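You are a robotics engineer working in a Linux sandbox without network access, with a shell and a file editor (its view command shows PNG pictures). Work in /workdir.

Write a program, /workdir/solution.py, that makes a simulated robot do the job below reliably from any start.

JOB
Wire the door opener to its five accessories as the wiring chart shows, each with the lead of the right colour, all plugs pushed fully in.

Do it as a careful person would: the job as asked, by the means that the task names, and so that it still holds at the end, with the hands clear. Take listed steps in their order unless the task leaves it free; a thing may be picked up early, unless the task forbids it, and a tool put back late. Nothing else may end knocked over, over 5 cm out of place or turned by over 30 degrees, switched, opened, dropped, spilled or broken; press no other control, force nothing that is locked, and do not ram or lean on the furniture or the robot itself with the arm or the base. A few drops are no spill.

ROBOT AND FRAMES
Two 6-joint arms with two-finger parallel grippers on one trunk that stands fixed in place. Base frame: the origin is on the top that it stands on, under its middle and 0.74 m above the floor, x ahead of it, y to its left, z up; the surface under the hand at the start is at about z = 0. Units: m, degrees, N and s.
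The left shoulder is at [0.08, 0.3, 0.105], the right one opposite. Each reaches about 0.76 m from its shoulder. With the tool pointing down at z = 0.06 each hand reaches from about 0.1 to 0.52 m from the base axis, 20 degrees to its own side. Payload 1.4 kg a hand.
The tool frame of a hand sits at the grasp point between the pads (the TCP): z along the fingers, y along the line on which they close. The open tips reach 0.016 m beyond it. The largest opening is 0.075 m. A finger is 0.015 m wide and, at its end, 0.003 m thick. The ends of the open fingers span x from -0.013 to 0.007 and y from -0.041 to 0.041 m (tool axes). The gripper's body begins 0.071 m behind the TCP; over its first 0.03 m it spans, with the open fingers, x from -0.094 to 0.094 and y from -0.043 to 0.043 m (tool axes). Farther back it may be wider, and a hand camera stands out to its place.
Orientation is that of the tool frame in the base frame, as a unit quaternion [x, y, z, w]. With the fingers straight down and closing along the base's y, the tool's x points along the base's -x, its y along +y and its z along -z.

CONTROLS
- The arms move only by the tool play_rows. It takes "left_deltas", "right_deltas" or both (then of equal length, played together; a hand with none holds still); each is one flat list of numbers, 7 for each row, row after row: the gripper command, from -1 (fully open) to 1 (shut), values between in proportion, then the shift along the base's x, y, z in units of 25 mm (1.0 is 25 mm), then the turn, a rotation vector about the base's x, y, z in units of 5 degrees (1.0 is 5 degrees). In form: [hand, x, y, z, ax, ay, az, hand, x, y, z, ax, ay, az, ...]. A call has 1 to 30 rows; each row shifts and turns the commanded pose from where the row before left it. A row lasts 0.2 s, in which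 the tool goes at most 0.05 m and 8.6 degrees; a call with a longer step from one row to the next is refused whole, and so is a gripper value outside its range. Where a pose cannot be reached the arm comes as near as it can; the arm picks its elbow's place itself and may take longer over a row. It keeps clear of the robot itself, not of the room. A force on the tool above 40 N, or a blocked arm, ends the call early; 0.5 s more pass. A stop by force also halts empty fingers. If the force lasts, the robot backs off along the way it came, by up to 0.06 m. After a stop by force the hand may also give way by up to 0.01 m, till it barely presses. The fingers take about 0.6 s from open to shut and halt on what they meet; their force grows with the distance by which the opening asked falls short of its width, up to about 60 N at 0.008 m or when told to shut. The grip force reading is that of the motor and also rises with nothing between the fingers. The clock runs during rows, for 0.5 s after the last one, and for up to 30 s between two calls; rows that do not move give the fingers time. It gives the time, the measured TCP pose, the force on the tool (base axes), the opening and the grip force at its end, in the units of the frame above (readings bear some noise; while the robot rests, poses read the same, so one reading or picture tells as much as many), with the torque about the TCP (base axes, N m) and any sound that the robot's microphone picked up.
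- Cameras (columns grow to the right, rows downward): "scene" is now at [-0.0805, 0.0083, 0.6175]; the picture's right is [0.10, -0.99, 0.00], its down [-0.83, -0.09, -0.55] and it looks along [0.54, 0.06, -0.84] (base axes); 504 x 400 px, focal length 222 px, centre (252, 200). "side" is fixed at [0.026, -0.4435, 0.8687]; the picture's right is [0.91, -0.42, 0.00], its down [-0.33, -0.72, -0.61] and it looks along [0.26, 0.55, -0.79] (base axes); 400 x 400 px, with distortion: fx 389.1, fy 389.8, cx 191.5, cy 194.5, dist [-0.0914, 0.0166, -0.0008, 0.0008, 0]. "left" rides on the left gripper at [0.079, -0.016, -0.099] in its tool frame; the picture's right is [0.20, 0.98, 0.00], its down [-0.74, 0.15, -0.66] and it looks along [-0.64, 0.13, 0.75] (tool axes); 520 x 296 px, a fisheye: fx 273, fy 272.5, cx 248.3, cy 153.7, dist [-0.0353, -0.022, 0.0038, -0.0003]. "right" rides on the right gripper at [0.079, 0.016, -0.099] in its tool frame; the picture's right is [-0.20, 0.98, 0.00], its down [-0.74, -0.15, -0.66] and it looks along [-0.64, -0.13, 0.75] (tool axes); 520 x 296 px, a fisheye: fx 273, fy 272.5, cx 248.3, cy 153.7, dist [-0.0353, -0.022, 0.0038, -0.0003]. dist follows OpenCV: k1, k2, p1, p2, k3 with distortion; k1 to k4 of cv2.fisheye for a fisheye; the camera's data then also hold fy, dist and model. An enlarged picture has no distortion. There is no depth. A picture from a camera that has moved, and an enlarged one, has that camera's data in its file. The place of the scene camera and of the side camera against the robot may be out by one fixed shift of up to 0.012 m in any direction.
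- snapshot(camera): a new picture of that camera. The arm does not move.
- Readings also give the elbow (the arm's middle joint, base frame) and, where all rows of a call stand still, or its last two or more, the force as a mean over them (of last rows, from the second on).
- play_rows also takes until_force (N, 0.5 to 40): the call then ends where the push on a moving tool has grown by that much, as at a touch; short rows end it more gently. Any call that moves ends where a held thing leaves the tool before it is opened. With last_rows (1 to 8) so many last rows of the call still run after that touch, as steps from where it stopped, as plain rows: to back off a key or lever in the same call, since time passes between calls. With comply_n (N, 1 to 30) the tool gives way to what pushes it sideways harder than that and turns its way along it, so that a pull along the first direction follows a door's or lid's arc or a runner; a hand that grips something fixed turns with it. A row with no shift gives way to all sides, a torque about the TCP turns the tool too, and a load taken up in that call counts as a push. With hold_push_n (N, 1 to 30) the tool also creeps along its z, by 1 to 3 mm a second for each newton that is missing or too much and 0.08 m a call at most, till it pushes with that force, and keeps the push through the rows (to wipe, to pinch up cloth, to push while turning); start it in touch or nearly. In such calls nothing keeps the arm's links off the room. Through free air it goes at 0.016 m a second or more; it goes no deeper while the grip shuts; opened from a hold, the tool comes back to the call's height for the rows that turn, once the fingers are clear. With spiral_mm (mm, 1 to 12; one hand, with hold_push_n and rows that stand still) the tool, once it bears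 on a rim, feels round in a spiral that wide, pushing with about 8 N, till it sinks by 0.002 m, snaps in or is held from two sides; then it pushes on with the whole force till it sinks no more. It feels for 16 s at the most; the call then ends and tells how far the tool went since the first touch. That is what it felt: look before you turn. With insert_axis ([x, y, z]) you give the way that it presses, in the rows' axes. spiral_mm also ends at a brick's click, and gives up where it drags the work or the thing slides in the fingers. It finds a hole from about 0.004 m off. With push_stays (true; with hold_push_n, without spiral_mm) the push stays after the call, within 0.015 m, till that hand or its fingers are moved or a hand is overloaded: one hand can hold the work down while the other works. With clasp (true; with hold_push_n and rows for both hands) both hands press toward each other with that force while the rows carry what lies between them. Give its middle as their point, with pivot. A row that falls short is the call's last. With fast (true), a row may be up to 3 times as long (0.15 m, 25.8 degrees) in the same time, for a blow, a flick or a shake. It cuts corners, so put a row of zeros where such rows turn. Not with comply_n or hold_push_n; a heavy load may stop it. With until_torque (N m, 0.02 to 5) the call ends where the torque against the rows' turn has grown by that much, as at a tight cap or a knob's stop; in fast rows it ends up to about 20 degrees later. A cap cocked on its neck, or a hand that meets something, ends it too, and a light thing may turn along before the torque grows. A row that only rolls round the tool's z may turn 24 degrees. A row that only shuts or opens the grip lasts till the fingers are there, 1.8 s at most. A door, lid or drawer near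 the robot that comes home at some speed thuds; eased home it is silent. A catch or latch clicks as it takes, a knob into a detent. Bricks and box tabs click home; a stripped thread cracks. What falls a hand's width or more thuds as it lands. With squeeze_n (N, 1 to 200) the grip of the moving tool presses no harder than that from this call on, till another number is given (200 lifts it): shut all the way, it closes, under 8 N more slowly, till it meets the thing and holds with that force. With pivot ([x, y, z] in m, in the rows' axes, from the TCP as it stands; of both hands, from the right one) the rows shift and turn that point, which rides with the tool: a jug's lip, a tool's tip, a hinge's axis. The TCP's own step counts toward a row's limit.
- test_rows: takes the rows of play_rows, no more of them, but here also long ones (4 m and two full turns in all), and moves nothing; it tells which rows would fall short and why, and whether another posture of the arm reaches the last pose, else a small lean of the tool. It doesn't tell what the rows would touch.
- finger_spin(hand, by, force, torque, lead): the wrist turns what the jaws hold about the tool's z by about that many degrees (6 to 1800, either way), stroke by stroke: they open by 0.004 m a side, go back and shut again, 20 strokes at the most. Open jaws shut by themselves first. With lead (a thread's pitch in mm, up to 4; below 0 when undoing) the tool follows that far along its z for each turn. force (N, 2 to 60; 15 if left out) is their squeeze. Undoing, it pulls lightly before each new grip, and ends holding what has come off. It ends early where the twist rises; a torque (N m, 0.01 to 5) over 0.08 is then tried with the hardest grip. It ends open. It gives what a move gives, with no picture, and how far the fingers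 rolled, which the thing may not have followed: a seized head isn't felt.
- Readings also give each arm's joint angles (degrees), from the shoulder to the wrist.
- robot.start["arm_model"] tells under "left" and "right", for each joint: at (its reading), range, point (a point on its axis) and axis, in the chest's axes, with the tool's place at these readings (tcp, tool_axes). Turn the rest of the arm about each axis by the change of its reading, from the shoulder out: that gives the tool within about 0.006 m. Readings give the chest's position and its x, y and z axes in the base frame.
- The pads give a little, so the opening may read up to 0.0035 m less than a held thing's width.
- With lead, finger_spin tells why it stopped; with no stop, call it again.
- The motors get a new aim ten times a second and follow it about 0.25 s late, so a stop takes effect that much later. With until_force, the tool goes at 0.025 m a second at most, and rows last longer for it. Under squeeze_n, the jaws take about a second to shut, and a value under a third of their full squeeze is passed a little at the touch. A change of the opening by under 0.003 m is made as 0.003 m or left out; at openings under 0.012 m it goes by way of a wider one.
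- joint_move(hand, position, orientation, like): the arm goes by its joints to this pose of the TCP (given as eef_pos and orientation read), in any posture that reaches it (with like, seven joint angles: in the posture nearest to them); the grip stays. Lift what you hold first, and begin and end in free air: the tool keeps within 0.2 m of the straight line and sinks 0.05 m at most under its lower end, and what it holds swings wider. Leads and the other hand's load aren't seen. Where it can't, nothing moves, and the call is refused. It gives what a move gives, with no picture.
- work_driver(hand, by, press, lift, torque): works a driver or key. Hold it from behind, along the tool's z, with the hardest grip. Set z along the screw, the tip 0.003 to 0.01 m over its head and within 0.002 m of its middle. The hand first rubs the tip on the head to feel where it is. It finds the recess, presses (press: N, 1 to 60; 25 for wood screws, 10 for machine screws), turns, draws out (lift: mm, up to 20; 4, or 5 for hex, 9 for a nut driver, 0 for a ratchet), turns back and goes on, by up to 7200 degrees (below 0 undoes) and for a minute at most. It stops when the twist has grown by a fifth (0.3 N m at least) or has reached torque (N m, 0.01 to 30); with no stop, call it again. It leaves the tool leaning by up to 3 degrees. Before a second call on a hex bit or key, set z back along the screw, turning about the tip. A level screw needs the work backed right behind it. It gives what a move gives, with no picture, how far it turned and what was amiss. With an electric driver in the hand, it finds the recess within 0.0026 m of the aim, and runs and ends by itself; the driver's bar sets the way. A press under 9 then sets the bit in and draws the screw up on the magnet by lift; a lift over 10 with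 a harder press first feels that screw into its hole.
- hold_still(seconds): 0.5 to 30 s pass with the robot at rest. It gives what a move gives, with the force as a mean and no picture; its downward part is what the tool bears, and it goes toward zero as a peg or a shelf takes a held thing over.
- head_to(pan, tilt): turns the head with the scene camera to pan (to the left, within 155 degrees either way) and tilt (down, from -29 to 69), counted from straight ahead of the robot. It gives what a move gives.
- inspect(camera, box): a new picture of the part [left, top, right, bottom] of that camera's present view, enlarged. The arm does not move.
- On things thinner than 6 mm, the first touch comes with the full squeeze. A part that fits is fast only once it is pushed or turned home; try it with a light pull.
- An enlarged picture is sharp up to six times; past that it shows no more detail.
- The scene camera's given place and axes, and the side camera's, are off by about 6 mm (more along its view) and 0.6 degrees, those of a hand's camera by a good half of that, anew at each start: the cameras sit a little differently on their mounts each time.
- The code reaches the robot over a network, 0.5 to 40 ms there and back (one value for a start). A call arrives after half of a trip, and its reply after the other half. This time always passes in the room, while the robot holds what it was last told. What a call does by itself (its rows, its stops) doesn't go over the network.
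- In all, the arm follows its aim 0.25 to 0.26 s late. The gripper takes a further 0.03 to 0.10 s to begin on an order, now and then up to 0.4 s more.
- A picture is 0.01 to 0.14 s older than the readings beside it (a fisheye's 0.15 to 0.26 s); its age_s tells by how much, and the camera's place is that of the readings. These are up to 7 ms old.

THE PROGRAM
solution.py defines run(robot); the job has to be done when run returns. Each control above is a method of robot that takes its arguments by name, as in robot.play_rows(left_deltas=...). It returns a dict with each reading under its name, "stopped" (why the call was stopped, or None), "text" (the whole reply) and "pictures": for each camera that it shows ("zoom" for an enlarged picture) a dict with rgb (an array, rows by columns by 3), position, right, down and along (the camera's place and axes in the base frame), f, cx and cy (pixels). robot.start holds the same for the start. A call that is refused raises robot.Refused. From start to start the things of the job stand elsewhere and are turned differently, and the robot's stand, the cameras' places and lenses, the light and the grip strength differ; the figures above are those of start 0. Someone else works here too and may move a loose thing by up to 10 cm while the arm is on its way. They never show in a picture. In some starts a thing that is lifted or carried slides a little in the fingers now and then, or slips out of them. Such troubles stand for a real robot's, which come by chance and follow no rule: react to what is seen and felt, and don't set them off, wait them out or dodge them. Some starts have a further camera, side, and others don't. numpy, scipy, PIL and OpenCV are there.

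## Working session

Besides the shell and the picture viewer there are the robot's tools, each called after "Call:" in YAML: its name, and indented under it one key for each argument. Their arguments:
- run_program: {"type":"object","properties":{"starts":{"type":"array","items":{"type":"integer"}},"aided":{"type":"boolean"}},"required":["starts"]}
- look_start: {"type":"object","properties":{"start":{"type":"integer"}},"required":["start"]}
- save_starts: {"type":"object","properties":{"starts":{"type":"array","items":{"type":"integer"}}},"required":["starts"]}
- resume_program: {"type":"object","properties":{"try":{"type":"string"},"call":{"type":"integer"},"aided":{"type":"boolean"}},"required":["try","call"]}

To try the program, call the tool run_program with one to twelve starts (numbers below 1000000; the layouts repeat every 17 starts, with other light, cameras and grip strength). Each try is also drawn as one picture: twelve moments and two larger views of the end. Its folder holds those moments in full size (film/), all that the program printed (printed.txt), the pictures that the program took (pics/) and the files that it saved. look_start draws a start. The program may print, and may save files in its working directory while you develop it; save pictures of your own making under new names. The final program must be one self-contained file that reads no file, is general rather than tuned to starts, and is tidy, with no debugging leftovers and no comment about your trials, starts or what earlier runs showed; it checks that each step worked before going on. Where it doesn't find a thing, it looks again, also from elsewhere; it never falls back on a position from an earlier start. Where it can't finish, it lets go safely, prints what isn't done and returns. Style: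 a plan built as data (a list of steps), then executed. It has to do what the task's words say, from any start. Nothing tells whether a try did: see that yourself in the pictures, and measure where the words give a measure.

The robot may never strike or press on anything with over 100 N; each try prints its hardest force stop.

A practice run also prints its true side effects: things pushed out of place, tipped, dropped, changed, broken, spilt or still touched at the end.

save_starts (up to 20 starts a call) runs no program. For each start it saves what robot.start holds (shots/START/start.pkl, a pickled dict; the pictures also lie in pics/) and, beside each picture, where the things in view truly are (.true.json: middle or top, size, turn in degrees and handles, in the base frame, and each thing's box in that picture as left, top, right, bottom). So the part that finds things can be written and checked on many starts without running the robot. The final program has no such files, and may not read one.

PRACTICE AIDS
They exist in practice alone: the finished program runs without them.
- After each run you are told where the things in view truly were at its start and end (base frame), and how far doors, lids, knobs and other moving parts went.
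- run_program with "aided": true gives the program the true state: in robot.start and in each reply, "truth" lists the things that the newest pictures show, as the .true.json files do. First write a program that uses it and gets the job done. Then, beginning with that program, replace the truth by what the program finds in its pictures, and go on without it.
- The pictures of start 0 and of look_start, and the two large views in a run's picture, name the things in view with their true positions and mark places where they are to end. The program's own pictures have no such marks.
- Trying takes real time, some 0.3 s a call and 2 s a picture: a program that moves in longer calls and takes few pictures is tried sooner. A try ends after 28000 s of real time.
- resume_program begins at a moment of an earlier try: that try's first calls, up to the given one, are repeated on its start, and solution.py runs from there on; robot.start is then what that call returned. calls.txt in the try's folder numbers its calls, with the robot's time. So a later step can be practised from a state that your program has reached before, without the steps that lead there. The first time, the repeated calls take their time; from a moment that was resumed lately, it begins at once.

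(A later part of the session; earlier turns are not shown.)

View /workdir/v/a.png

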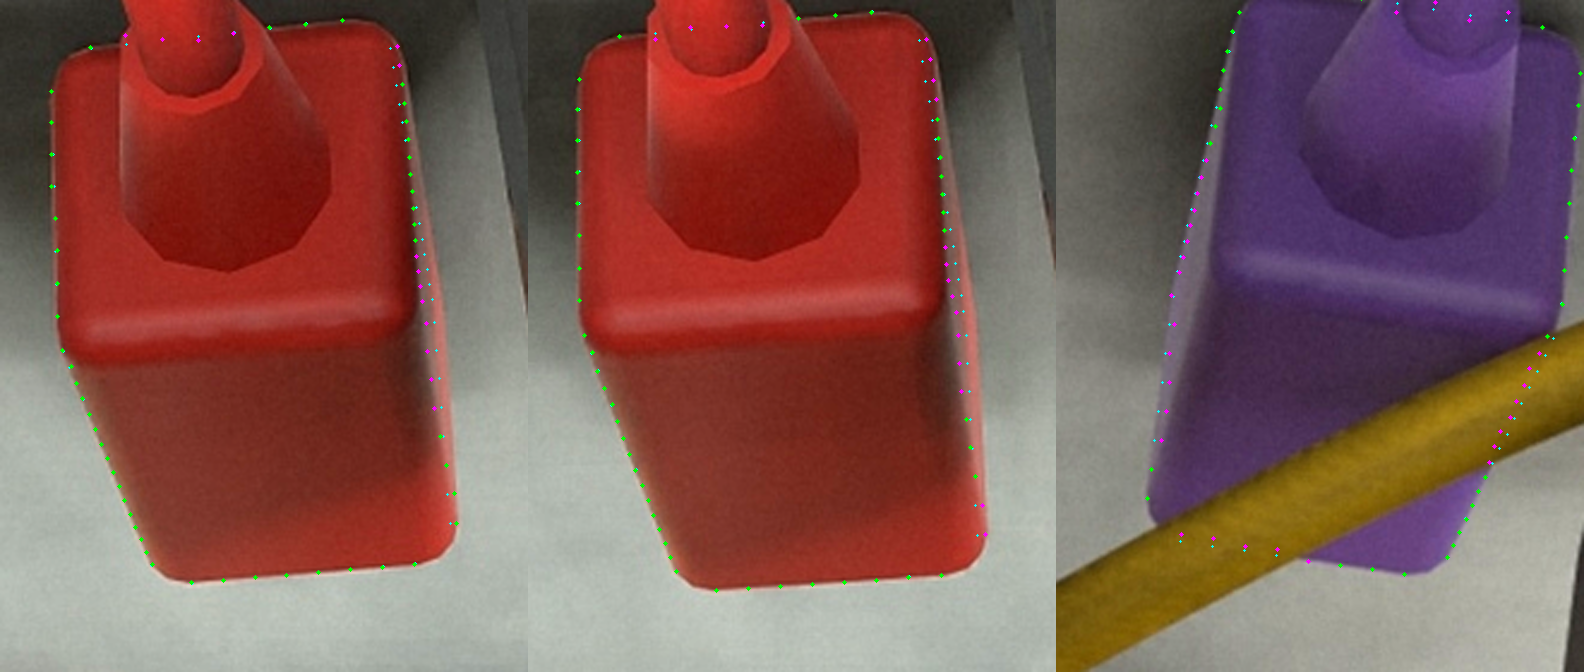

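```bash
cd /workdir && ls && wc -l src/*.py && cat src/a_geom.py src/b_arm.py
```

```text
__pycache__
an1.py
an10.py
an2.py
an3.py
an4.py
an5.py
an6.py
an7.py
an8.py
an9.py
dev.py
ed.py
kin.py
lg.py
lib0.py
maps.py
mk.sh
mont.py
pics
plug0.py
runs
shots
show.py
solution.py
src
src_v1
start0
sv.py
t1.py
t10.py
t11.py
t2.py
t3.py
t4.py
t5.py
t6.py
t7.py
t8.py
t9.py
v
vis0.py
  114 src/a_geom.py
  221 src/b_arm.py
  278 src/c_vision.py
  106 src/d_text.py
  131 src/e_bench.py
  480 src/f_job.py
   60 src/x1.py
   83 src/x2.py
  103 src/x3.py
   22 src/x4.py
   22 src/x5.py
   38 src/z_dev.py
 1658 total
import collections
import contextlib
import functools
import itertools

import cv2
import numpy as np
from scipy.optimize import linear_sum_assignment
from scipy.spatial.transform import Rotation

UP = np.array([0.0, 0.0, 1.0])
deg = np.radians


# ---------------------------------------------------------------- geometry

def rot(vector):
    return cv2.Rodrigues(np.asarray(vector, float))[0]


def rotvec(matrix):
    return Rotation.from_matrix(matrix).as_rotvec()


def unit(v):
    return v / np.linalg.norm(v, axis=-1, keepdims=True)


def heading(yaw):
    return np.array([np.cos(yaw), np.sin(yaw), 0.0])


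def yaw_of(v):
    return np.arctan2(v[1], v[0])


def wrap(angle):
    return (angle + np.pi) % (2 * np.pi) - np.pi


def leaning(lean):
    """Tool axes with the fingers pointing down and, by `lean`, along +x."""
    return rot([0, -lean, 0]) @ np.diag([-1.0, 1.0, -1.0])


def sample(image, uv):
    """Bilinear samples of an image at the pixels uv (any shape, last axis 2)."""
    flat = np.asarray(uv, np.float32).reshape(-1, uv.shape[-2], 2)
    values = cv2.remap(image, flat, None, cv2.INTER_LINEAR, borderMode=cv2.BORDER_REPLICATE)
    return values.reshape(uv.shape[:-1] + image.shape[2:])


class View:
    """A picture with its camera, placed at (position, axes) if these are given."""

    def __init__(self, picture, position=None, axes=None):
        self.image = picture["rgb"].astype(np.float32)
        self.size = np.array(self.image.shape[1::-1])
        given = np.array([picture["right"], picture["down"], picture["along"]]).T
        self.position = np.array(picture["position"] if position is None else position, float)
        self.axes = Rotation.from_matrix(given).as_matrix() if axes is None else axes
        self.focal = np.array([picture["f"], picture.get("fy", picture["f"])])
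        self.centre = np.array([picture["cx"], picture["cy"]]) - 0.5
        self.fisheye = np.array(picture["dist"]) if picture.get("model") == "fisheye" else None

    def _bend(self, angle):
        return np.polyval(np.r_[self.fisheye[::-1], 1.0], angle * angle)

    def project(self, points):
        v = (np.asarray(points) - self.position) @ self.axes
        if self.fisheye is None:
            return v[..., :2] / np.maximum(v[..., 2:], 1e-4) * self.focal + self.centre
        r = np.linalg.norm(v[..., :2], axis=-1, keepdims=True) + 1e-12
        angle = np.minimum(np.arctan2(r, v[..., 2:]), 1.5)
        return v[..., :2] / r * angle * self._bend(angle) * self.focal + self.centre

    def rays(self, uv):
        m = (np.asarray(uv, float) - self.centre) / self.focal
        if self.fisheye is None:
            return unit(np.concatenate([m, np.ones_like(m[..., :1])], -1)) @ self.axes.T
        r = np.linalg.norm(m, axis=-1, keepdims=True) + 1e-12
        angle = r
        for _ in range(12):
            angle = r / self._bend(angle)
        return np.concatenate([m / r * np.sin(angle), np.cos(angle)], -1) @ self.axes.T

    def hit(self, uv, point, normal=UP):
        """Where the rays through these pixels meet a plane."""
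        rays = self.rays(uv)
        return self.position + rays * (((point - self.position) @ normal) / (rays @ normal))[..., None]

    def inside(self, uv, margin=0):
        return np.all((uv >= margin) & (uv <= self.size - 1 - margin), axis=-1)

    def pixels_per_m(self, point):
        return self.focal[0] / np.linalg.norm(point - self.position)


def covered(view, solids, margin=0.0005):
    """A test for which points fall, in this view, on the picture of these convex solids."""
    mask = np.zeros(view.image.shape[:2], np.uint8)
    for solid in solids:
        cv2.fillConvexPoly(mask, np.int32(cv2.convexHull(np.float32(view.project(solid)))), 1)
    width = int(2 * margin * view.pixels_per_m(solids[0][0])) | 1
    mask = cv2.dilate(mask, np.ones((width, width)))
    return lambda points: sample(mask, view.project(points)) > 0


def flatten(view, origin, axes, across, up, pixel):
    """A square-on picture of the plane through origin (axes: into it, leftward, up), as read from the front."""
    u, v = np.meshgrid(np.arange(across[1], across[0], -pixel), np.arange(up[1], up[0], -pixel))
    points = origin + u[..., None] * axes[:, 1] + v[..., None] * axes[:, 2]
    image = cv2.GaussianBlur(view.image, (0, 0), max(0.3, 0.4 * pixel * view.pixels_per_m(origin)))
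    return sample(image, view.project(points)), points

# ---------------------------------------------------------------- arms

JOINTS = [0, 1, 3, 4, 5, 6]
STIFFNESS = np.array([80.0, 80.0, 80.0, 10.0, 10.0, 10.0])    # N m / rad
FRICTION_LAG = deg([0.35, 0.9, 0.85, 0.62, 0.38, 0.43])        # how far a joint trails its aim
WRIST_TORQUE = 4.8                                             # N m that the wrist can bear
FULL_OPENING = 0.075
FINGERTIP = np.array([0.0058, 0.0, 0.016])                     # the fingers' ends, in the tool frame
FINGER = np.array([[[6, 0, 16], [4, 3, 16], [-13, 0, 8], [7, 0.7, -8], [-23, 0, -8], [4, 8, -8]],
                   [[7, 4, -50], [-48, 3, -50], [4, 28, -50], [7, 0.7, -8], [-23, 0, -8], [4, 8, -8]]]) / 1000
RAISED = deg([0, 15, 75, 65, 90, 0])
PARKED = deg([-85, 15, 75, 60, 90, 0])


class Trouble(Exception):
    """A step did not work out."""


class Arm:
    """One arm, steered joint by joint so that friction and sag can be made up for."""

    def __init__(self, robot, side):
        self.robot, self.side = robot, side
        start = robot.start
        model = start["arm_model"][side]
        chest = np.array(start["chest position"])
        self.zero = deg(np.array(model["at"])[JOINTS])
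        self.limits = deg(np.array(model["range"])[JOINTS])
        self.points = np.array(model["point"])[JOINTS] + chest
        self.joint_axes = unit(np.array(model["axis"])[JOINTS])
        self.tcp0 = np.array(model["tcp"]) + chest
        self.axes0 = Rotation.from_matrix(np.array(model["tool_axes"]).T).as_matrix()
        self.lens = View(start["pictures"][side])
        self.camera_at = self.axes0.T @ (self.lens.position - self.tcp0)
        self.camera_axes = self.axes0.T @ self.lens.axes
        self.outward = 1.0 if side == "left" else -1.0
        self.tint = np.ones(3)
        self.grip = -1.0
        self.snapped = False
        self.read(start)
        self.aim = self.q.copy()
        self.lag = np.array([-FRICTION_LAG, FRICTION_LAG])

    def forward(self, q):
        """Tool position, tool axes and Jacobian at these joint angles."""
        turn, shift, axes, points = np.eye(3), np.zeros(3), [], []
        for point, axis, angle in zip(self.points, self.joint_axes, q - self.zero):
            axes.append(turn @ axis)
            points.append(turn @ point + shift)
            step = rot(axis * angle)
            shift = shift + turn @ (point - step @ point)
            turn = turn @ step
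        tcp = turn @ self.tcp0 + shift
        axes = np.array(axes)
        return tcp, turn @ self.axes0, np.vstack([np.cross(axes, tcp - np.array(points)).T, axes.T])

    def inverse(self, position, axes, q):
        """Joint angles near q that give this pose, or None."""
        q = q.copy()
        for _ in range(40):
            p, r, jacobian = self.forward(q)
            error = np.r_[position - p, rotvec(axes @ r.T)]
            if np.abs(error).max() < 1e-6:
                return q
            step = np.linalg.solve(jacobian.T @ jacobian + 1e-5 * np.eye(6), jacobian.T @ error)
            q += step * min(1.0, 0.35 / np.abs(step).max())
        return None

    def solve(self, position, axes):
        """A comfortable posture for this pose, or None."""
        wrist = position - 0.2 * axes[:, 2] - self.points[0]
        q = self.inverse(position, axes, np.r_[-self.outward * yaw_of(wrist), deg([10, 110, 40, 90, 0])])
        if q is None or np.hypot(*wrist[:2]) < 0.085:
            return None
        q[5] = wrap(q[5])
        return q if self.margin(q) > deg(5) and q[2] > deg(35) else None

    def shifted(self, q, shift, point=np.zeros(3)):
        """Joint angles that shift a point of the tool while the slack wrist joints stay put."""
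        q = q.copy()
        p, r, _ = self.forward(q)
        goal = p + r @ point + shift
        for _ in range(6):
            p, r, jacobian = self.forward(q)
            lever = jacobian[:3, :3] + np.cross(jacobian[3:, :3].T, r @ point).T
            q[:3] += np.linalg.solve(lever, goal - p - r @ point)
        return q

    def read(self, reply):
        q = deg(np.array(reply[self.side + "_joint angles"])[JOINTS])
        p, _, jacobian = self.forward(q)
        gain = jacobian[:3].T @ np.linalg.inv(jacobian[:3] @ jacobian[:3].T + 0.003 * np.eye(3))
        self.q = q + gain @ (np.array(reply[self.side + "_eef_pos"]) - p)
        self.position, self.axes, self.jacobian = self.forward(self.q)
        self.gap = reply[self.side + "_finger_gap"]
        self.snapped |= "snap" in reply.get("text", "")
        self.force = np.array(reply[self.side + "_ft_force"])  #DBG
        self.reply = reply  #DBG

    def play(self, aims, still=1, **options):
        """Run through these joint aims, one row each. False if the arm was stopped."""
        rows = []
        p0, r0, _ = self.forward(self.aim)
        for aim in aims:
            p, r, _ = self.forward(aim)
            turn = rotvec(r @ r0.T)
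            parts = int(max(np.linalg.norm(p - p0) / 0.048, np.linalg.norm(turn) / deg(8.2))) + 1
            rows += [np.r_[self.grip, (p - p0) / 0.025 / parts, turn / deg(5) / parts]] * parts
            p0, r0 = p, r
        rows += [np.r_[self.grip, np.zeros(6)]] * still
        for first in range(0, len(rows), 30):
            flat = [float(x) for x in np.concatenate(rows[first:first + 30])]
            reply = self.robot.play_rows(**{self.side + "_deltas": flat}, **options)
            self.read(reply)
            if reply["stopped"] or "out of reach" in reply["text"]:
                note("STOP", self.side, reply["stopped"], self.position * 1000, self.force, "out of reach" in reply["text"])  #DBG
                self.aim = self.q.copy()
                return False
        if len(aims):
            self.aim = aims[-1].copy()
        return True

    def follow(self, path, still=1):
        """Move along a path of joint angles, leading each joint by its friction lag."""
        start, lead, anchor, aims = self.q.copy(), self.aim - self.q, self.q.copy(), []
        way = np.zeros(6, int)
        for q in path:
            moves = np.abs(q - anchor) > deg(0.04)
            way = np.where(moves, np.sign(q - anchor), way).astype(int)
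            anchor = np.where(moves, q, anchor)
            lead = np.where(way > 0, self.lag[1], np.where(way < 0, self.lag[0], lead))
            aims.append(anchor + lead)
        if not self.play(aims, still):
            return False
        for joint in np.nonzero(way)[0]:
            end = int(way[joint] > 0)
            change = np.clip(self.aim[joint] - self.q[joint] - self.lag[end, joint], -deg(0.4), deg(0.4))
            self.lag[end, joint] += 0.7 * change
            if abs(self.q[joint] - start[joint]) > deg(2):
                self.lag[1 - end, joint] += 0.35 * change
        self.lag = np.clip(self.lag, [-3 * FRICTION_LAG, -FRICTION_LAG], [FRICTION_LAG, 3 * FRICTION_LAG])
        return True

    def between(self, postures, step):
        """Joint path through these postures, in rows of about `step` metres."""
        path = []
        for q0, q1 in zip([self.q] + postures, postures):
            (p0, r0, _), (p1, r1, _) = self.forward(q0), self.forward(q1)
            turn = max(np.abs(q1 - q0).max(), np.linalg.norm(rotvec(r1 @ r0.T)))
            rows = int(max(np.linalg.norm(p1 - p0) / step, turn / deg(6))) + 1
            path += list(np.linspace(q0, q1, rows + 1)[1:])
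        return path

    def move(self, path, still=2):
        if path is None or not self.follow(path, still):
            raise Trouble(f"the {self.side} arm could not make its move")

    def shift(self, shift, point=np.zeros(3), tolerance=0.0005, tries=3):
        """Shift a point of the tool by a small, exact amount."""
        goal = self.position + self.axes @ point + shift
        for _ in range(tries):
            self.move(self.between([self.shifted(self.q, shift, point)], 0.008), 1)
            shift = goal - self.position - self.axes @ point
            note("   shift left", shift * 1000)  #DBG
            if np.linalg.norm(shift) < tolerance:
                break

    def line(self, poses, q=None, step=0.03):
        """Joint path along straight lines through these poses, or None if out of reach."""
        q = self.q if q is None else q
        p0, r0, _ = self.forward(q)
        path = []
        for p1, r1 in poses:
            turn = rotvec(r1 @ r0.T)
            rows = int(max(np.linalg.norm(p1 - p0) / step, np.linalg.norm(turn) / deg(7))) + 1
            for t in np.arange(1, rows + 1) / rows:
                q = self.inverse(p0 + (p1 - p0) * t, rot(turn * t) @ r0, q)
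                if q is None or self.margin(q) < deg(2):
                    return None
                path.append(q)
            p0, r0 = p1, r1
        return path

    def margin(self, q):
        return min((q - self.limits[:, 0]).min(), (self.limits[:, 1] - q).min())

    def push(self, force, point):
        """Press a point of the tool straight ahead with this force, by winding up the soft joints.

        Where the wrist would be overtaxed, a downward part takes the load off it."""
        lever = self.jacobian[:3] + np.cross(self.jacobian[3:].T, self.axes @ point).T
        excess = max(abs(lever[:, 3] @ force) - WRIST_TORQUE, 0.0)
        force = force - UP * min(excess / abs(lever[2, 3]), 0.5 * np.linalg.norm(force))
        self.play(np.linspace(self.aim, self.q + lever.T @ force / STIFFNESS, 4)[1:], 2)

    def relax(self):
        """Stop pressing."""
        self.play(np.linspace(self.aim, self.q, 5)[1:], 1)
        self.play([self.q], 1)

    def fingers(self, gap, rows=3):
        """Ask for this opening; with no rows it is taken up during the next move."""
        self.grip = float(np.clip(1 - 2 * gap / FULL_OPENING, -1, 1))
        self.play([], rows)

    def finger(self, far=False):
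        """The finger on the camera's side, or the far one, as convex solids."""
        side = self.outward if far else -self.outward
        return [self.position + (piece + [0, self.gap / 2, 0]) * [1, side, 1] @ self.axes.T for piece in FINGER]

    def look(self, points, half):
        """The hand camera's view of `half` metres around these points, in the arm's own reckoning."""
        lens, points = self.lens, np.atleast_2d(points)
        lens.position, lens.axes = self.position + self.axes @ self.camera_at, self.axes @ self.camera_axes
        uv = lens.project(points)
        reach = np.clip(np.ptp(uv, axis=0).max() / 2 + half * lens.pixels_per_m(points[0]), 44, 147)
        uv = np.clip((uv.min(0) + uv.max(0)) / 2, reach, lens.size - reach)
        reply = self.robot.inspect(camera=self.side, box=[int(round(x)) for x in np.r_[uv - reach, uv + reach]])
        self.snapped |= "snap" in reply["text"]
        return View(reply["pictures"]["zoom"], lens.position, lens.axes)
```

```bash
cd /workdir && cat src/c_vision.py
```

```text
# ---------------------------------------------------------------- plugs in pictures

HUES = {"red": 2.0, "orange": 22.0, "yellow": 46.0, "purple": 266.0}
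HALF_LENGTH, HALF_WIDTH, ROUNDING = 0.0143, 0.0075, 0.0011     # the plug's body
PIN, BOOT = 0.010, 0.0115                                      # lengths before and behind it
BOOT_RADII = (0.0044, 0.0028)
TIP = HALF_LENGTH + PIN
CORNERS = np.array([[x, y, z] for x in (-1, 1) for y in (-1, 1) for z in (-1, 1)]) * (
    np.array([HALF_LENGTH, HALF_WIDTH, HALF_WIDTH]) - ROUNDING)


def ramp(x, low, high):
    return np.clip((x - low) / (high - low), 0, 1)


def hsv(image, tint):
    """Hue, saturation and value of a picture, with the light's tint taken out."""
    return cv2.split(cv2.cvtColor(np.float32(image / tint), cv2.COLOR_RGB2HSV))


def hue_likeness(planes, colour):
    """How much pixels, given as hue, saturation and value, look like a coloured lead."""
    hue, saturation, _ = planes
    off = np.abs((hue - HUES[colour] + 180) % 360 - 180)
    if colour == "purple":
        return np.float32(ramp(off, 28, 18) * ramp(saturation, 0.2, 0.38))
    return np.float32(ramp(off, 12, 8) * ramp(saturation, 0.42, 0.62))


def colour_map(view, colour, tint, scale):
    """How much each pixel looks like a lead of this colour; scale is in pixels a metre."""
    planes = hsv(cv2.GaussianBlur(view.image, (0, 0), 0.7), tint)
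    if colour != "white":
        return hue_likeness(planes, colour)
    _, saturation, value = planes
    shrink = max(1.0, scale / 400)
    small = cv2.resize(value, None, fx=1 / shrink, fy=1 / shrink, interpolation=cv2.INTER_AREA)
    width = int(0.035 * scale / shrink) | 1
    ground = cv2.medianBlur(np.uint8(np.clip(small, 0, 255)), 2 * width + 1)
    ground = cv2.resize(np.float32(ground), value.shape[::-1]) + 1
    return np.float32(ramp(value / ground, 1.06, 1.24) * ramp(saturation, 0.3, 0.2))


def plug_outline(view, centre, axes, count):
    """Points on the plug's outline as this camera sees it, in the plug's frame, with outward normals."""
    eye = axes.T @ (view.position - centre)
    hull = cv2.convexHull(np.float32(view.project(centre + CORNERS @ axes.T)), returnPoints=False).ravel()
    points, normals = [], []
    for a, b in zip(CORNERS[hull], CORNERS[np.roll(hull, -1)]):
        normal = unit(np.cross(a - eye, b - eye))
        normal *= np.sign(normal @ a)
        steps = int(count * np.linalg.norm(b - a) / 0.012) + 1
        for t in (np.arange(steps) + 0.5) / steps:
            points.append(a + (b - a) * t + normal * ROUNDING)
            normals.append(normal)
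    return np.array(points), np.array(normals)


def edge_offsets(view, points, normals, reach, rate):
    """Search across a predicted edge. rate(inner, outer) scores the colours either side of a place.

    Gives the pixels, the image normals, the offsets along them and the edges' strengths."""
    uv = view.project(points)
    across = unit(view.project(points + normals * 1e-4) - uv)
    along = across[:, ::-1] * [1, -1]
    steps = np.arange(-reach - 4, reach + 4.1, 0.5)
    lines = uv[:, None] + across[:, None] * steps[:, None]
    profile = sum(sample(view.image, lines + along[:, None] * k) for k in (-1.5, 0, 1.5)) / 3
    slope = np.linalg.norm(profile[:, 11:-5] - profile[:, 5:-11], axis=-1)
    steps = steps[8:-8]
    score = slope * rate(profile[:, :-16], profile[:, 16:], lines[:, :-16], lines[:, 16:])
    best = np.argmax(score * np.exp(-0.5 * (steps / (reach + 1)) ** 2), axis=1)
    rows = np.arange(len(uv))
    near = np.exp(-0.5 * ((steps - steps[best][:, None]) / 2.0) ** 2)
    weight = near * np.maximum(slope - 0.5 * slope[rows, best][:, None], 1e-6)
    offsets = (weight * steps).sum(1) / weight.sum(1)
    return uv, across, offsets, score[rows, best] * view.inside(uv, 4)


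def robust_step(view, points, motions, across, offsets, weight, width, prior, drift):
    """The mix of these motions that best brings an outline onto its edges, and what is left over."""
    jacobian = ((view.project(points + motions * 1e-5) - view.project(points)) / 1e-5 * across).sum(-1).T
    residual, sigma = offsets, max(width / 5, 0.7)
    for slack in (3, 3, 1, 1, 1, 1):
        w = weight / (1 + (residual / (sigma * slack)) ** 2) ** 2 / sigma ** 2
        step = np.linalg.solve(jacobian.T @ (jacobian * w[:, None]) + prior, jacobian.T @ (offsets * w) - prior @ drift)
        residual = offsets - jacobian @ step
    return step, residual


def fit_plug(view, centre, axes, rate, spread, reach, hidden=None):
    """Refine a plug's pose on its outline. spread: prior shifts and turns along its own axes.

    Gives the centre, the axes and the share of the outline that was matched."""
    scale, prior, drift = view.pixels_per_m(centre), np.diag(np.array(spread) ** -2.0), np.zeros(6)
    for width in np.geomspace(max(reach * scale, 4), 4, 7):
        local, normals = plug_outline(view, centre, axes, 7)
        points = centre + local @ axes.T
        uv, across, offsets, strength = edge_offsets(view, points, normals @ axes.T, round(width), rate)
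        seen = np.ones(len(uv), bool) if hidden is None else ~hidden(points)
        weight = ramp(strength, 4, 16) * seen
        motions = np.concatenate([np.broadcast_to(axes.T[:, None], (3,) + points.shape),
                                  np.cross(axes.T[:, None], points - centre)])
        step, residual = robust_step(view, points, motions, across, offsets, weight, width, prior, drift)
        centre, axes, drift = centre + axes @ step[:3], axes @ rot(step[3:]), drift + step
    matched = (np.abs(residual) < max(1.5, 0.0003 * scale)) & (weight > 0.3)
    view.marks = getattr(view, "marks", []) + [(uv + across * offsets[:, None], matched, seen)]  #DBG
    return centre, axes, matched.sum() / max(seen.sum(), 1)


def close_up_likeness(view, colour, tint):
    """A colour map for the hand's own shadow, where a white plug is no brighter than the table."""
    planes = hsv(cv2.GaussianBlur(view.image, (0, 0), 0.7), tint)
    if colour == "white":
        return np.float32(ramp(planes[1], 0.45, 0.3) * ramp(planes[2], 40, 60))
    return hue_likeness(planes, colour)


def plug_rate(colour, likeness):
    """Scores an edge by whether the plug's colour ends at it."""
    def rate(_inner, _outer, inner_at, outer_at):
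        return sample(likeness, inner_at) * (1.0 if colour == "white" else 1.02 - sample(likeness, outer_at))
    return rate


def plug_parts(centre, axes):
    """The plug's body, boot and pin as convex solids."""
    turn = np.linspace(0, 2 * np.pi, 8, endpoint=False)
    circle = np.c_[np.zeros(8), np.cos(turn), np.sin(turn)]
    forward = np.array([1.0, 0, 0])
    parts = [CORNERS * 1.08,
             np.r_[circle * BOOT_RADII[0] - forward * HALF_LENGTH,
                   circle * BOOT_RADII[1] - forward * (HALF_LENGTH + BOOT)],
             np.r_[circle * 0.0027 + forward * HALF_LENGTH, circle * 0.0027 + forward * (TIP + 0.003)]]
    return [centre + part @ axes.T for part in parts]


def plug_score(view, likeness, centre, axes, shifts):
    """Best match of a plug of this pose with a colour map over small pixel shifts: (score, shift)."""
    scale = view.pixels_per_m(centre)
    shrink = max(1.0, scale / 1100)
    half = int(0.036 * scale / shrink)
    origin = view.project(centre)
    masks = []
    for part in plug_parts(centre, axes):
        polygon = cv2.convexHull(np.float32(view.project(part)))[:, 0]
        mask = np.zeros((2 * half + 1,) * 2, np.uint8)
        cv2.fillConvexPoly(mask, np.int32(((polygon - origin) / shrink + half) * 16), 1, shift=4)
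        masks.append(mask > 0)
    body, boot, pin = masks[0], masks[1] & ~masks[0], masks[2] & ~masks[0]
    grow = cv2.getStructuringElement(cv2.MORPH_ELLIPSE, (int(0.007 * scale / shrink) | 1,) * 2)
    rim = (cv2.dilate(np.uint8(body | boot), grow) > 0) & ~(body | boot)
    template = np.float32((body + 1.5 * boot - 1.0 * pin) / (body.sum() + 1.5 * boot.sum()) - 0.7 * rim / rim.sum())
    slack = int(shifts * scale / shrink) + 1
    grid = np.stack(np.meshgrid(*[np.arange(-half - slack, half + slack + 1)] * 2), -1)
    at = origin + grid * shrink
    scores = cv2.matchTemplate(sample(likeness, at) * view.inside(at), template, cv2.TM_CCORR)
    _, best, _, place = cv2.minMaxLoc(scores)
    return best, (np.array(place) - slack) * shrink


def find_plugs(view, likeness, scale, accept):
    """Plugs lying on the table: (score, centre, axes), best first. accept(point) limits the search."""
    level = UP * HALF_WIDTH
    depth = cv2.distanceTransform(np.uint8(likeness > 0.45), cv2.DIST_L2, 5)
    depth = cv2.GaussianBlur(depth, (0, 0), 0.0015 * scale)
    found = []
    for _ in range(10):
        _, thickness, _, place = cv2.minMaxLoc(depth)
        if thickness < 0.003 * scale:
            break
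        cv2.circle(depth, place, int(0.014 * scale), 0, -1)
        if view.rays(place)[2] > -0.15:
            continue
        point = view.hit(np.array(place), level)
        if not accept(point) or any(np.linalg.norm(point - f[1]) < 0.014 for f in found):
            continue
        tried = [(plug_score(view, likeness, point, rot(UP * yaw), 0.009), yaw)
                 for yaw in deg(np.arange(-180, 180, 12))]
        (score, shift), yaw = max(tried, key=lambda t: t[0][0])
        point = view.hit(view.project(point) + shift, level)
        if score > 0.45:
            found.append((score, point, rot(UP * yaw)))
    found.sort(key=lambda f: -f[0])
    return [f for i, f in enumerate(found) if all(np.linalg.norm(f[1] - g[1]) > 0.014 for g in found[:i])]


def search_plug(view, centre, axes, likeness, reach):
    """The plug-shaped outline of the right colour that lies near this pose: (score, centre, axes)."""
    blurred = cv2.GaussianBlur(np.log(view.image + 20), (0, 0), 0.0006 * view.pixels_per_m(centre))
    slopes = np.dstack(np.gradient(blurred, axis=(1, 0))) * 0.001 * view.pixels_per_m(centre)
    inside = np.array([[x, y, HALF_WIDTH] for x in (-0.01, 0, 0.01) for y in (-0.004, 0.004)])
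    steps = np.arange(-reach, reach + 1e-6, 0.0015)
    places = centre + np.array(list(itertools.product(steps, steps, (-0.005, 0, 0.005))))
    best = (0.0, centre, axes)
    for turn in deg(np.arange(-24, 25, 6)):
        turned = rot(UP * turn) @ axes
        local, normals = (part @ turned.T for part in plug_outline(view, centre, turned, 2))
        across = unit(view.project(centre + local + normals * 1e-4) - view.project(centre + local))
        slope = sample(slopes, view.project(places[:, None] + local))
        normal = np.linalg.norm(slope[..., :3] * across[:, :1] + slope[..., 3:] * across[:, 1:], axis=-1)
        edges = ramp(normal, 0.01, 0.09) * (normal / (np.linalg.norm(slope, axis=-1) + 1e-6)) ** 4
        scores = edges.mean(1) * ramp(sample(likeness, view.project(places[:, None] + inside @ turned.T)).mean(1), 0, 0.7)
        if scores.max() > best[0]:
            best = (scores.max(), places[scores.argmax()], turned)
    return best


# ---------------------------------------------------------------- sockets and fingers in pictures

RING_RADIUS, HOLE_RADIUS = 0.00807, 0.0033


def find_rings(view, origin, axes, across, up, hidden=None, pixel=0.0007):
    """Socket rings on the plane through origin (axes: into it, leftward, up): (score, point), best first."""
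    flat, points = flatten(view, origin, axes, across, up, pixel)
    flat, uv = flat.mean(2), view.project(points)
    shown = np.float32(view.inside(uv) if hidden is None else view.inside(uv) & ~hidden(points))
    best = np.zeros_like(flat)
    for scale in (0.86, 1.0, 1.16):
        half = int(RING_RADIUS * scale / pixel)
        radius = np.hypot(*np.mgrid[-half:half + 1, -half:half + 1]) * pixel / scale
        disc = np.float32(radius < 0.007) / (radius < 0.007).sum()
        pattern = np.float32(ramp(radius, 0.0028, 0.0044))
        share = cv2.filter2D(shown, -1, disc)
        f, ff, p, pp, fp = (cv2.filter2D(shown * image, -1, disc * kernel) / (share + 1e-6) for image, kernel in
                            ((flat, 1), (flat ** 2, 1), (1, pattern), (1, pattern ** 2), (flat, pattern)))
        match = (fp - f * p) / ((np.sqrt(np.abs(ff - f * f)) + 2) * (np.sqrt(np.abs(pp - p * p)) + 0.002))
        best = np.maximum(best, match * (share > 0.45))
    peaks = (best > 0.78) & (best == cv2.dilate(best, np.ones((15, 15))))
    return sorted(zip(best[peaks], points[peaks]), key=lambda f: -f[0])


def fit_ring(view, centre, axes, spread, reach, hidden=None):
    """Refine a socket on its ring's rim. spread: prior shift across and along the line of sight, and tilt.

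    Gives the centre, the axes and the share of the rim that was matched."""
    turn = np.linspace(0, 2 * np.pi, 72, endpoint=False)
    circle = np.c_[np.zeros(72), np.cos(turn), np.sin(turn)]
    sight = unit(centre - view.position)
    prior = np.eye(5) / spread[2] ** 2
    prior[:3, :3] = (np.eye(3) - np.outer(sight, sight)) / spread[0] ** 2 + np.outer(sight, sight) / spread[1] ** 2
    scale, drift = view.pixels_per_m(centre), np.zeros(5)

    def rate(inner, outer, *_):
        return ramp(inner.min(-1) / (outer.min(-1) + 1), 1.0, 1.15)

    for width in np.geomspace(max(reach * scale, 4), 4, 5):
        normals = circle @ axes.T
        points = centre + normals * RING_RADIUS
        uv, across, offsets, strength = edge_offsets(view, points, normals, round(width), rate)
        seen = np.ones(len(uv), bool) if hidden is None else ~hidden(points)
        weight = ramp(strength, 3, 12) * seen
        motions = np.concatenate([np.broadcast_to(np.eye(3)[:, None], (3,) + points.shape),
                                  np.cross(axes.T[1:, None], points - centre)])
        step, residual = robust_step(view, points, motions, across, offsets, weight, width, prior, drift)
        centre, axes, drift = centre + step[:3], axes @ rot([0, *step[3:]]), drift + step
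    matched = (np.abs(residual) < max(1.5, 0.0003 * scale)) & (weight > 0.1)
    view.marks = getattr(view, "marks", []) + [(uv + across * offsets[:, None], matched, seen)]  #DBG
    return centre, axes, matched.mean()


def find_fingertips(view, expected, direction):
    """The point midway between the two fingertips, which stand dark against the table, or None."""
    value = cv2.GaussianBlur(view.image.max(2), (0, 0), 1.0)
    dark = value < (np.percentile(value, 10) + np.percentile(value, 60)) / 2
    _, labels = cv2.connectedComponents(cv2.morphologyEx(np.uint8(dark), cv2.MORPH_OPEN, np.ones((3, 3))))
    pixels, rays = np.argwhere(labels)[:, ::-1], []
    for tip in expected:
        root = pixels[np.argmin(np.linalg.norm(pixels - view.project(tip - 0.03 * direction), axis=1))]
        finger = np.argwhere(labels == labels[root[1], root[0]])[:, ::-1]
        along = finger @ unit(view.project(tip) - view.project(tip - 0.01 * direction))
        rays.append(view.rays(finger[along > along.max() - 0.0006 * view.pixels_per_m(tip)].mean(0)))
    ends = np.linalg.lstsq(np.c_[-rays[0], rays[1]], expected[1] - expected[0], rcond=None)[0][:, None] * rays
    middle = view.position + ends.mean(0)
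    skew = np.linalg.norm(ends[1] - ends[0] - expected[1] + expected[0])
    return middle if skew < 0.0012 and np.linalg.norm(middle - expected.mean(0)) < 0.016 else None
```

```bash
cd /workdir && cat src/e_bench.py src/z_dev.py; cat ed.py dev.py t11.py mk.sh
```

```text
# ---------------------------------------------------------------- the bench, by the head camera

SOCKET_HEIGHT = 0.045
HEAD_POSES = [(0, 50), (20, 56), (-20, 56), (0, 42)]
TILES = [np.array([0.34, y, 0.0]) for y in (0.42, 0.14, -0.14, -0.42)]
NEAR_TILES = [np.array([0.14, y, 0.0]) for y in (0.46, 0.15, -0.15, -0.46)]


def distinct(found, apart):
    """The best of (score, point, ...) findings that lie together."""
    found = sorted(found, key=lambda f: -f[0])
    return [f for i, f in enumerate(found) if all(np.linalg.norm(f[1] - g[1]) > apart for g in found[:i])]


class Bench:
    """The chart, the row of devices with their sockets, and the plugs that lie loose."""

    def __init__(self, robot):
        self.robot = robot
        self.head_poses = itertools.cycle(HEAD_POSES)
        self.whole = self.tint = self.origin = self.axes = self.span = None
        self.sockets, self.chart = {}, []

    def turn_head(self):
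        """Look from the next of the head's poses."""
        pan, tilt = next(self.head_poses)
        self.robot.head_to(pan=pan, tilt=tilt)
        self.whole = View(self.robot.snapshot(camera="scene")["pictures"]["scene"])
        table = np.array(list(itertools.product(np.linspace(0.15, 0.38, 20), np.linspace(-0.25, 0.25, 30), [0])))
        tint = np.median(sample(self.whole.image, self.whole.project(table)), 0)
        self.tint = tint / tint.mean()

    def look(self, point, half):
        whole = self.whole
        depth = (point - whole.position) @ whole.axes[:, 2]
        reach = whole.size / 2 * np.clip(2 * half * whole.focal[0] / depth / whole.size[0], 1 / 6, 1)
        uv = np.clip(whole.project(point), reach, whole.size - reach)
        box = [int(round(x)) for x in np.r_[uv - reach, uv + reach]]
        view = View(self.robot.inspect(camera="scene", box=box)["pictures"]["zoom"])
        keep(view, "scene")  #DBG
        return view

    def search(self, attempt, what):
        """Try to find something from each of the head's poses."""
        for _ in HEAD_POSES:
            if self.whole is not None and attempt():
                return
            self.turn_head()
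        if not attempt():
            raise Trouble(f"could not find {what}")

    def read_chart(self):
        numbers = chart_numbers(self.whole)
        if numbers is None:
            numbers = chart_numbers(self.look(CHART_FOOT + CHART_AXES[:, 2] * 0.18, 0.45))
        if numbers is not None:
            view = self.look(numbers.mean(0) - CHART_AXES[:, 1] * 0.16, 0.27)
            closer = chart_numbers(view)
            self.chart = read_chart(view, numbers if closer is None else closer, self.tint) or []
        return bool(self.chart)

    def find_sockets(self):
        """Find the opener's ports, numbered from the left, and name the other sockets by their labels."""
        rings = []
        for tile in TILES:
            view = self.look(tile, 0.21)
            origin = np.array([0.43, tile[1], SOCKET_HEIGHT])
            for score, point in find_rings(view, origin, np.eye(3), (-0.22, 0.22), (-0.09, 0.09)):
                uv = view.project(point)
                off_centre = abs(uv[0] / view.size[0] - 0.5)
                if score > 0.85 and off_centre < 0.42:
                    rings.append((score - 0.1 * off_centre, view.hit(uv, UP * SOCKET_HEIGHT), view))
        rings = distinct(rings, 0.008)
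        points = np.array([ring[1] for ring in rings])
        run = evenly_spaced(points, PORTS, (0.036, 0.044))
        if run is None:
            return False
        ports = sorted(points[run], key=lambda p: -p[1])
        self.origin = np.mean(ports, 0) * [1, 1, 0]
        self.axes = rot(UP * (yaw_of(ports[0] - ports[-1]) - np.pi / 2))
        others = [ring for i, ring in enumerate(rings) if i not in run and abs(self.local(ring[1])[0]) < 0.012]
        if len(others) < len(ACCESSORIES):
            return False
        scores = np.array([label_scores(view, point, self.axes) for _, point, view in others])
        chosen, names = linear_sum_assignment(scores, maximize=True)
        if scores[chosen, names].min() < 0.7:
            return False
        self.sockets = {f"port {n + 1}": point for n, point in enumerate(ports)}
        self.sockets.update({ACCESSORIES[n]: others[i][1] for i, n in zip(chosen, names)})
        along = [self.local(point)[1] for point in self.sockets.values()]
        self.span = (min(along) - 0.047, max(along) + 0.037)
        return True

    def local(self, points):
        """Depth behind the devices' faces, place along their row, and height."""
        return (points - self.origin) @ self.axes

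    def on_open_table(self, point):
        depth, along, _ = self.local(point)
        at_devices = depth > -0.005 and self.span[0] - 0.02 < along < self.span[1] + 0.02
        return not at_devices and abs(point[1]) < 0.57 and 0.0 < point[0] < 0.6

    def loose_plugs(self, colour, count, near):
        """Up to `count` loose plugs of this colour as (centre, axes), looked for first around `near`."""
        found = []
        tiles = [np.r_[0.33, near[1], 0.0]] + sorted(TILES, key=lambda t: abs(t[1] - near[1])) + NEAR_TILES
        for tile in tiles:
            view = self.look(tile, 0.21)
            scale = view.pixels_per_m(tile)
            found += find_plugs(view, colour_map(view, colour, self.tint, scale), scale, self.on_open_table)
            found = distinct(found, 0.014)
            if sum(score > 0.6 for score, _, _ in found) >= count:
                break
        note("loose", colour, *[x for f in found for x in (f[0], f[1] * 1000, np.degrees(yaw_of(f[2][:, 0])))])  #DBG
        return [(centre, axes) for _, centre, axes in found[:count]]

    def plugged(self, wanted):
        """Which of these sockets (name: colour) show a plug of that colour standing out of them."""
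        shown = set()
        for tile in TILES:
            view = self.look(tile, 0.21)
            for name, colour in wanted.items():
                top = [self.sockets[name] + self.axes @ [-x, y, HALF_WIDTH] for x in (0.008, 0.014, 0.02)
                       for y in (-0.003, 0.003)]
                uv = view.project(np.array(top))
                likeness = colour_map(view, colour, self.tint, view.pixels_per_m(tile))
                if view.inside(uv, 12).all() and sample(likeness, uv).mean() > 0.4:
                    shown.add(name)
        return shown

import pickle, time
NOTES = []
VIEWS = []
def note(*a):
    NOTES.append(' '.join(np.array2string(x, precision=1, suppress_small=True, floatmode='fixed') if isinstance(x, np.ndarray) else ('%.2f' % x if isinstance(x, (float, np.floating)) else str(x)) for x in a))
def keep(view, tag='', **extra):
    note('  [view %d] %s' % (len(VIEWS), tag))
    VIEWS.append(dict(tag=tag, jpg=cv2.imencode('.jpg', np.uint8(view.image[:, :, ::-1]), [cv2.IMWRITE_JPEG_QUALITY, 97])[1], state={k: v for k, v in view.__dict__.items() if k != 'image'}, extra=extra))
def truth(colour):
    T=[t for t in REC.last.get('truth',[]) if t['name']==colour+' plug' and t['centre'][2]>0.03]
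    return ' '.join('%d,%d,%d/%d/%d'%(*np.round(np.array(t['centre'])*1000),t['yaw']+90,t['tilt']-90) for t in T)
class Recorder:
    def __init__(self, robot):
        self.last = robot.start
        self.robot, self.calls, self.start, self.Refused = robot, [], robot.start, robot.Refused
    def __getattr__(self, name):
        def call(**k):
            r = getattr(self.robot, name)(**k)
            self.calls.append((name, k, {a: b for a, b in r.items() if a != 'pictures'}))
            self.last = r
            if 'sound' in r.get('text', '') or 'heard' in r.get('text', ''):
                note('   SOUND', [l for l in r['text'].split('\n') if 'sound' in l or 'heard' in l])
            return r
        return call
_run = run
def run(robot):
    rec = Recorder(robot)
    global REC
    REC = rec
    try:
        _run(rec)
    except Exception:
        import traceback
        note(traceback.format_exc()); print(traceback.format_exc()[-600:])
    finally:
        open('notes.txt', 'w').write('\n'.join(NOTES) + '\n')
        pickle.dump((robot.start, rec.calls, VIEWS), open('log.pkl', 'wb'))
def sub(path, old, new):
    path='/workdir/src/'+path
    s=open(path).read()
    assert s.count(old)==1, (path, s.count(old), old[:70])
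    open(path,'w').write(s.replace(old,new))
def between(path, first, last, new):
    path='/workdir/src/'+path
    s=open(path).read()
    i=s.index(first); j=s.index(last,i) if last else len(s)
    open(path,'w').write(s[:i]+new+s[j:])
A,B,C,D,E,F,Z='a_geom.py b_arm.py c_vision.py d_text.py e_bench.py f_job.py z_dev.py'.split()
import pickle, numpy as np, cv2, glob, sys
for f in sorted(glob.glob('/workdir/src/[a-w]_*.py')): exec(compile(open(f).read(),f,'exec'))
np.set_printoptions(precision=2,suppress=True,linewidth=200)
def note(*a): pass
def keep(*a,**k): pass
def load(run):
    st,calls,views=pickle.load(open((glob.glob('/workdir/runs/%s'%run) or glob.glob('/workdir/runs/%s*'%run))[0]+'/log.pkl','rb'))
    out=[]
    for v in views:
        V=View.__new__(View); V.__dict__.update(v['state']); V.image=np.float32(cv2.imdecode(v['jpg'],1)[:,:,::-1]); V.tag=v['tag']; V.extra=v['extra']; V.marks=[]; out.append(V)
    return st,calls,out
from dev import *
import dev,time
from t4 import top
st,calls,V=load('017_start0')
dev.note=print
b=Bench(None)
sc=[v for v in V if v.tag=='scene']
it=iter(V[2:7])
b.look=lambda p,h: next(it)
b.chart=[(1,'white','BEAM RECEIVER'),(2,'yellow','BEAM SENDER'),(4,'red','WALL BUTTON'),(5,'purple','KEYPAD'),(6,'orange','BACKUP BATTERY')]
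next(it); b.find_sockets()
table=np.array(list(itertools.product(np.linspace(0.2, 0.38, 20), np.linspace(-0.05, 0.25, 30), [0]))); t=np.median(sample(V[4].image,V[4].project(table)),0); b.tint=t/t.mean()
ims=[]
for sel in (V[3:7],V[116:124],V[-4:]):
    it=itertools.cycle(sel); t0=time.time(); b.scan(); print(time.time()-t0)
    im=np.full(MAP_GRID.shape,90,np.uint8)
    from maps import COL
    im[b.under_arch(b.leads[2:3],MAP_GRID,0.0)]=110
    for c in COL:
        im[b.gaps[c]==0]=COL[c]
    im=cv2.resize(im,None,fx=2,fy=2,interpolation=0)
    for c in COL:
        for p in b.loose[c]:
            for q in [p]+b.trace(c,p): cv2.circle(im,tuple(np.int32((q.centre[:2]-MAP_CORNER)/MAP_PIXEL*2+1)),2,(0,0,0),-1)
    ims.append(im.transpose(1,0,2)[::-1,::-1][60:420])
cv2.imwrite('v/a.png',np.vstack(ims))
#!/bin/bash
cd /workdir; cat src/[a-w]_*.py "$@" src/z_dev.py > solution.py; python3 -m py_compile solution.py
```

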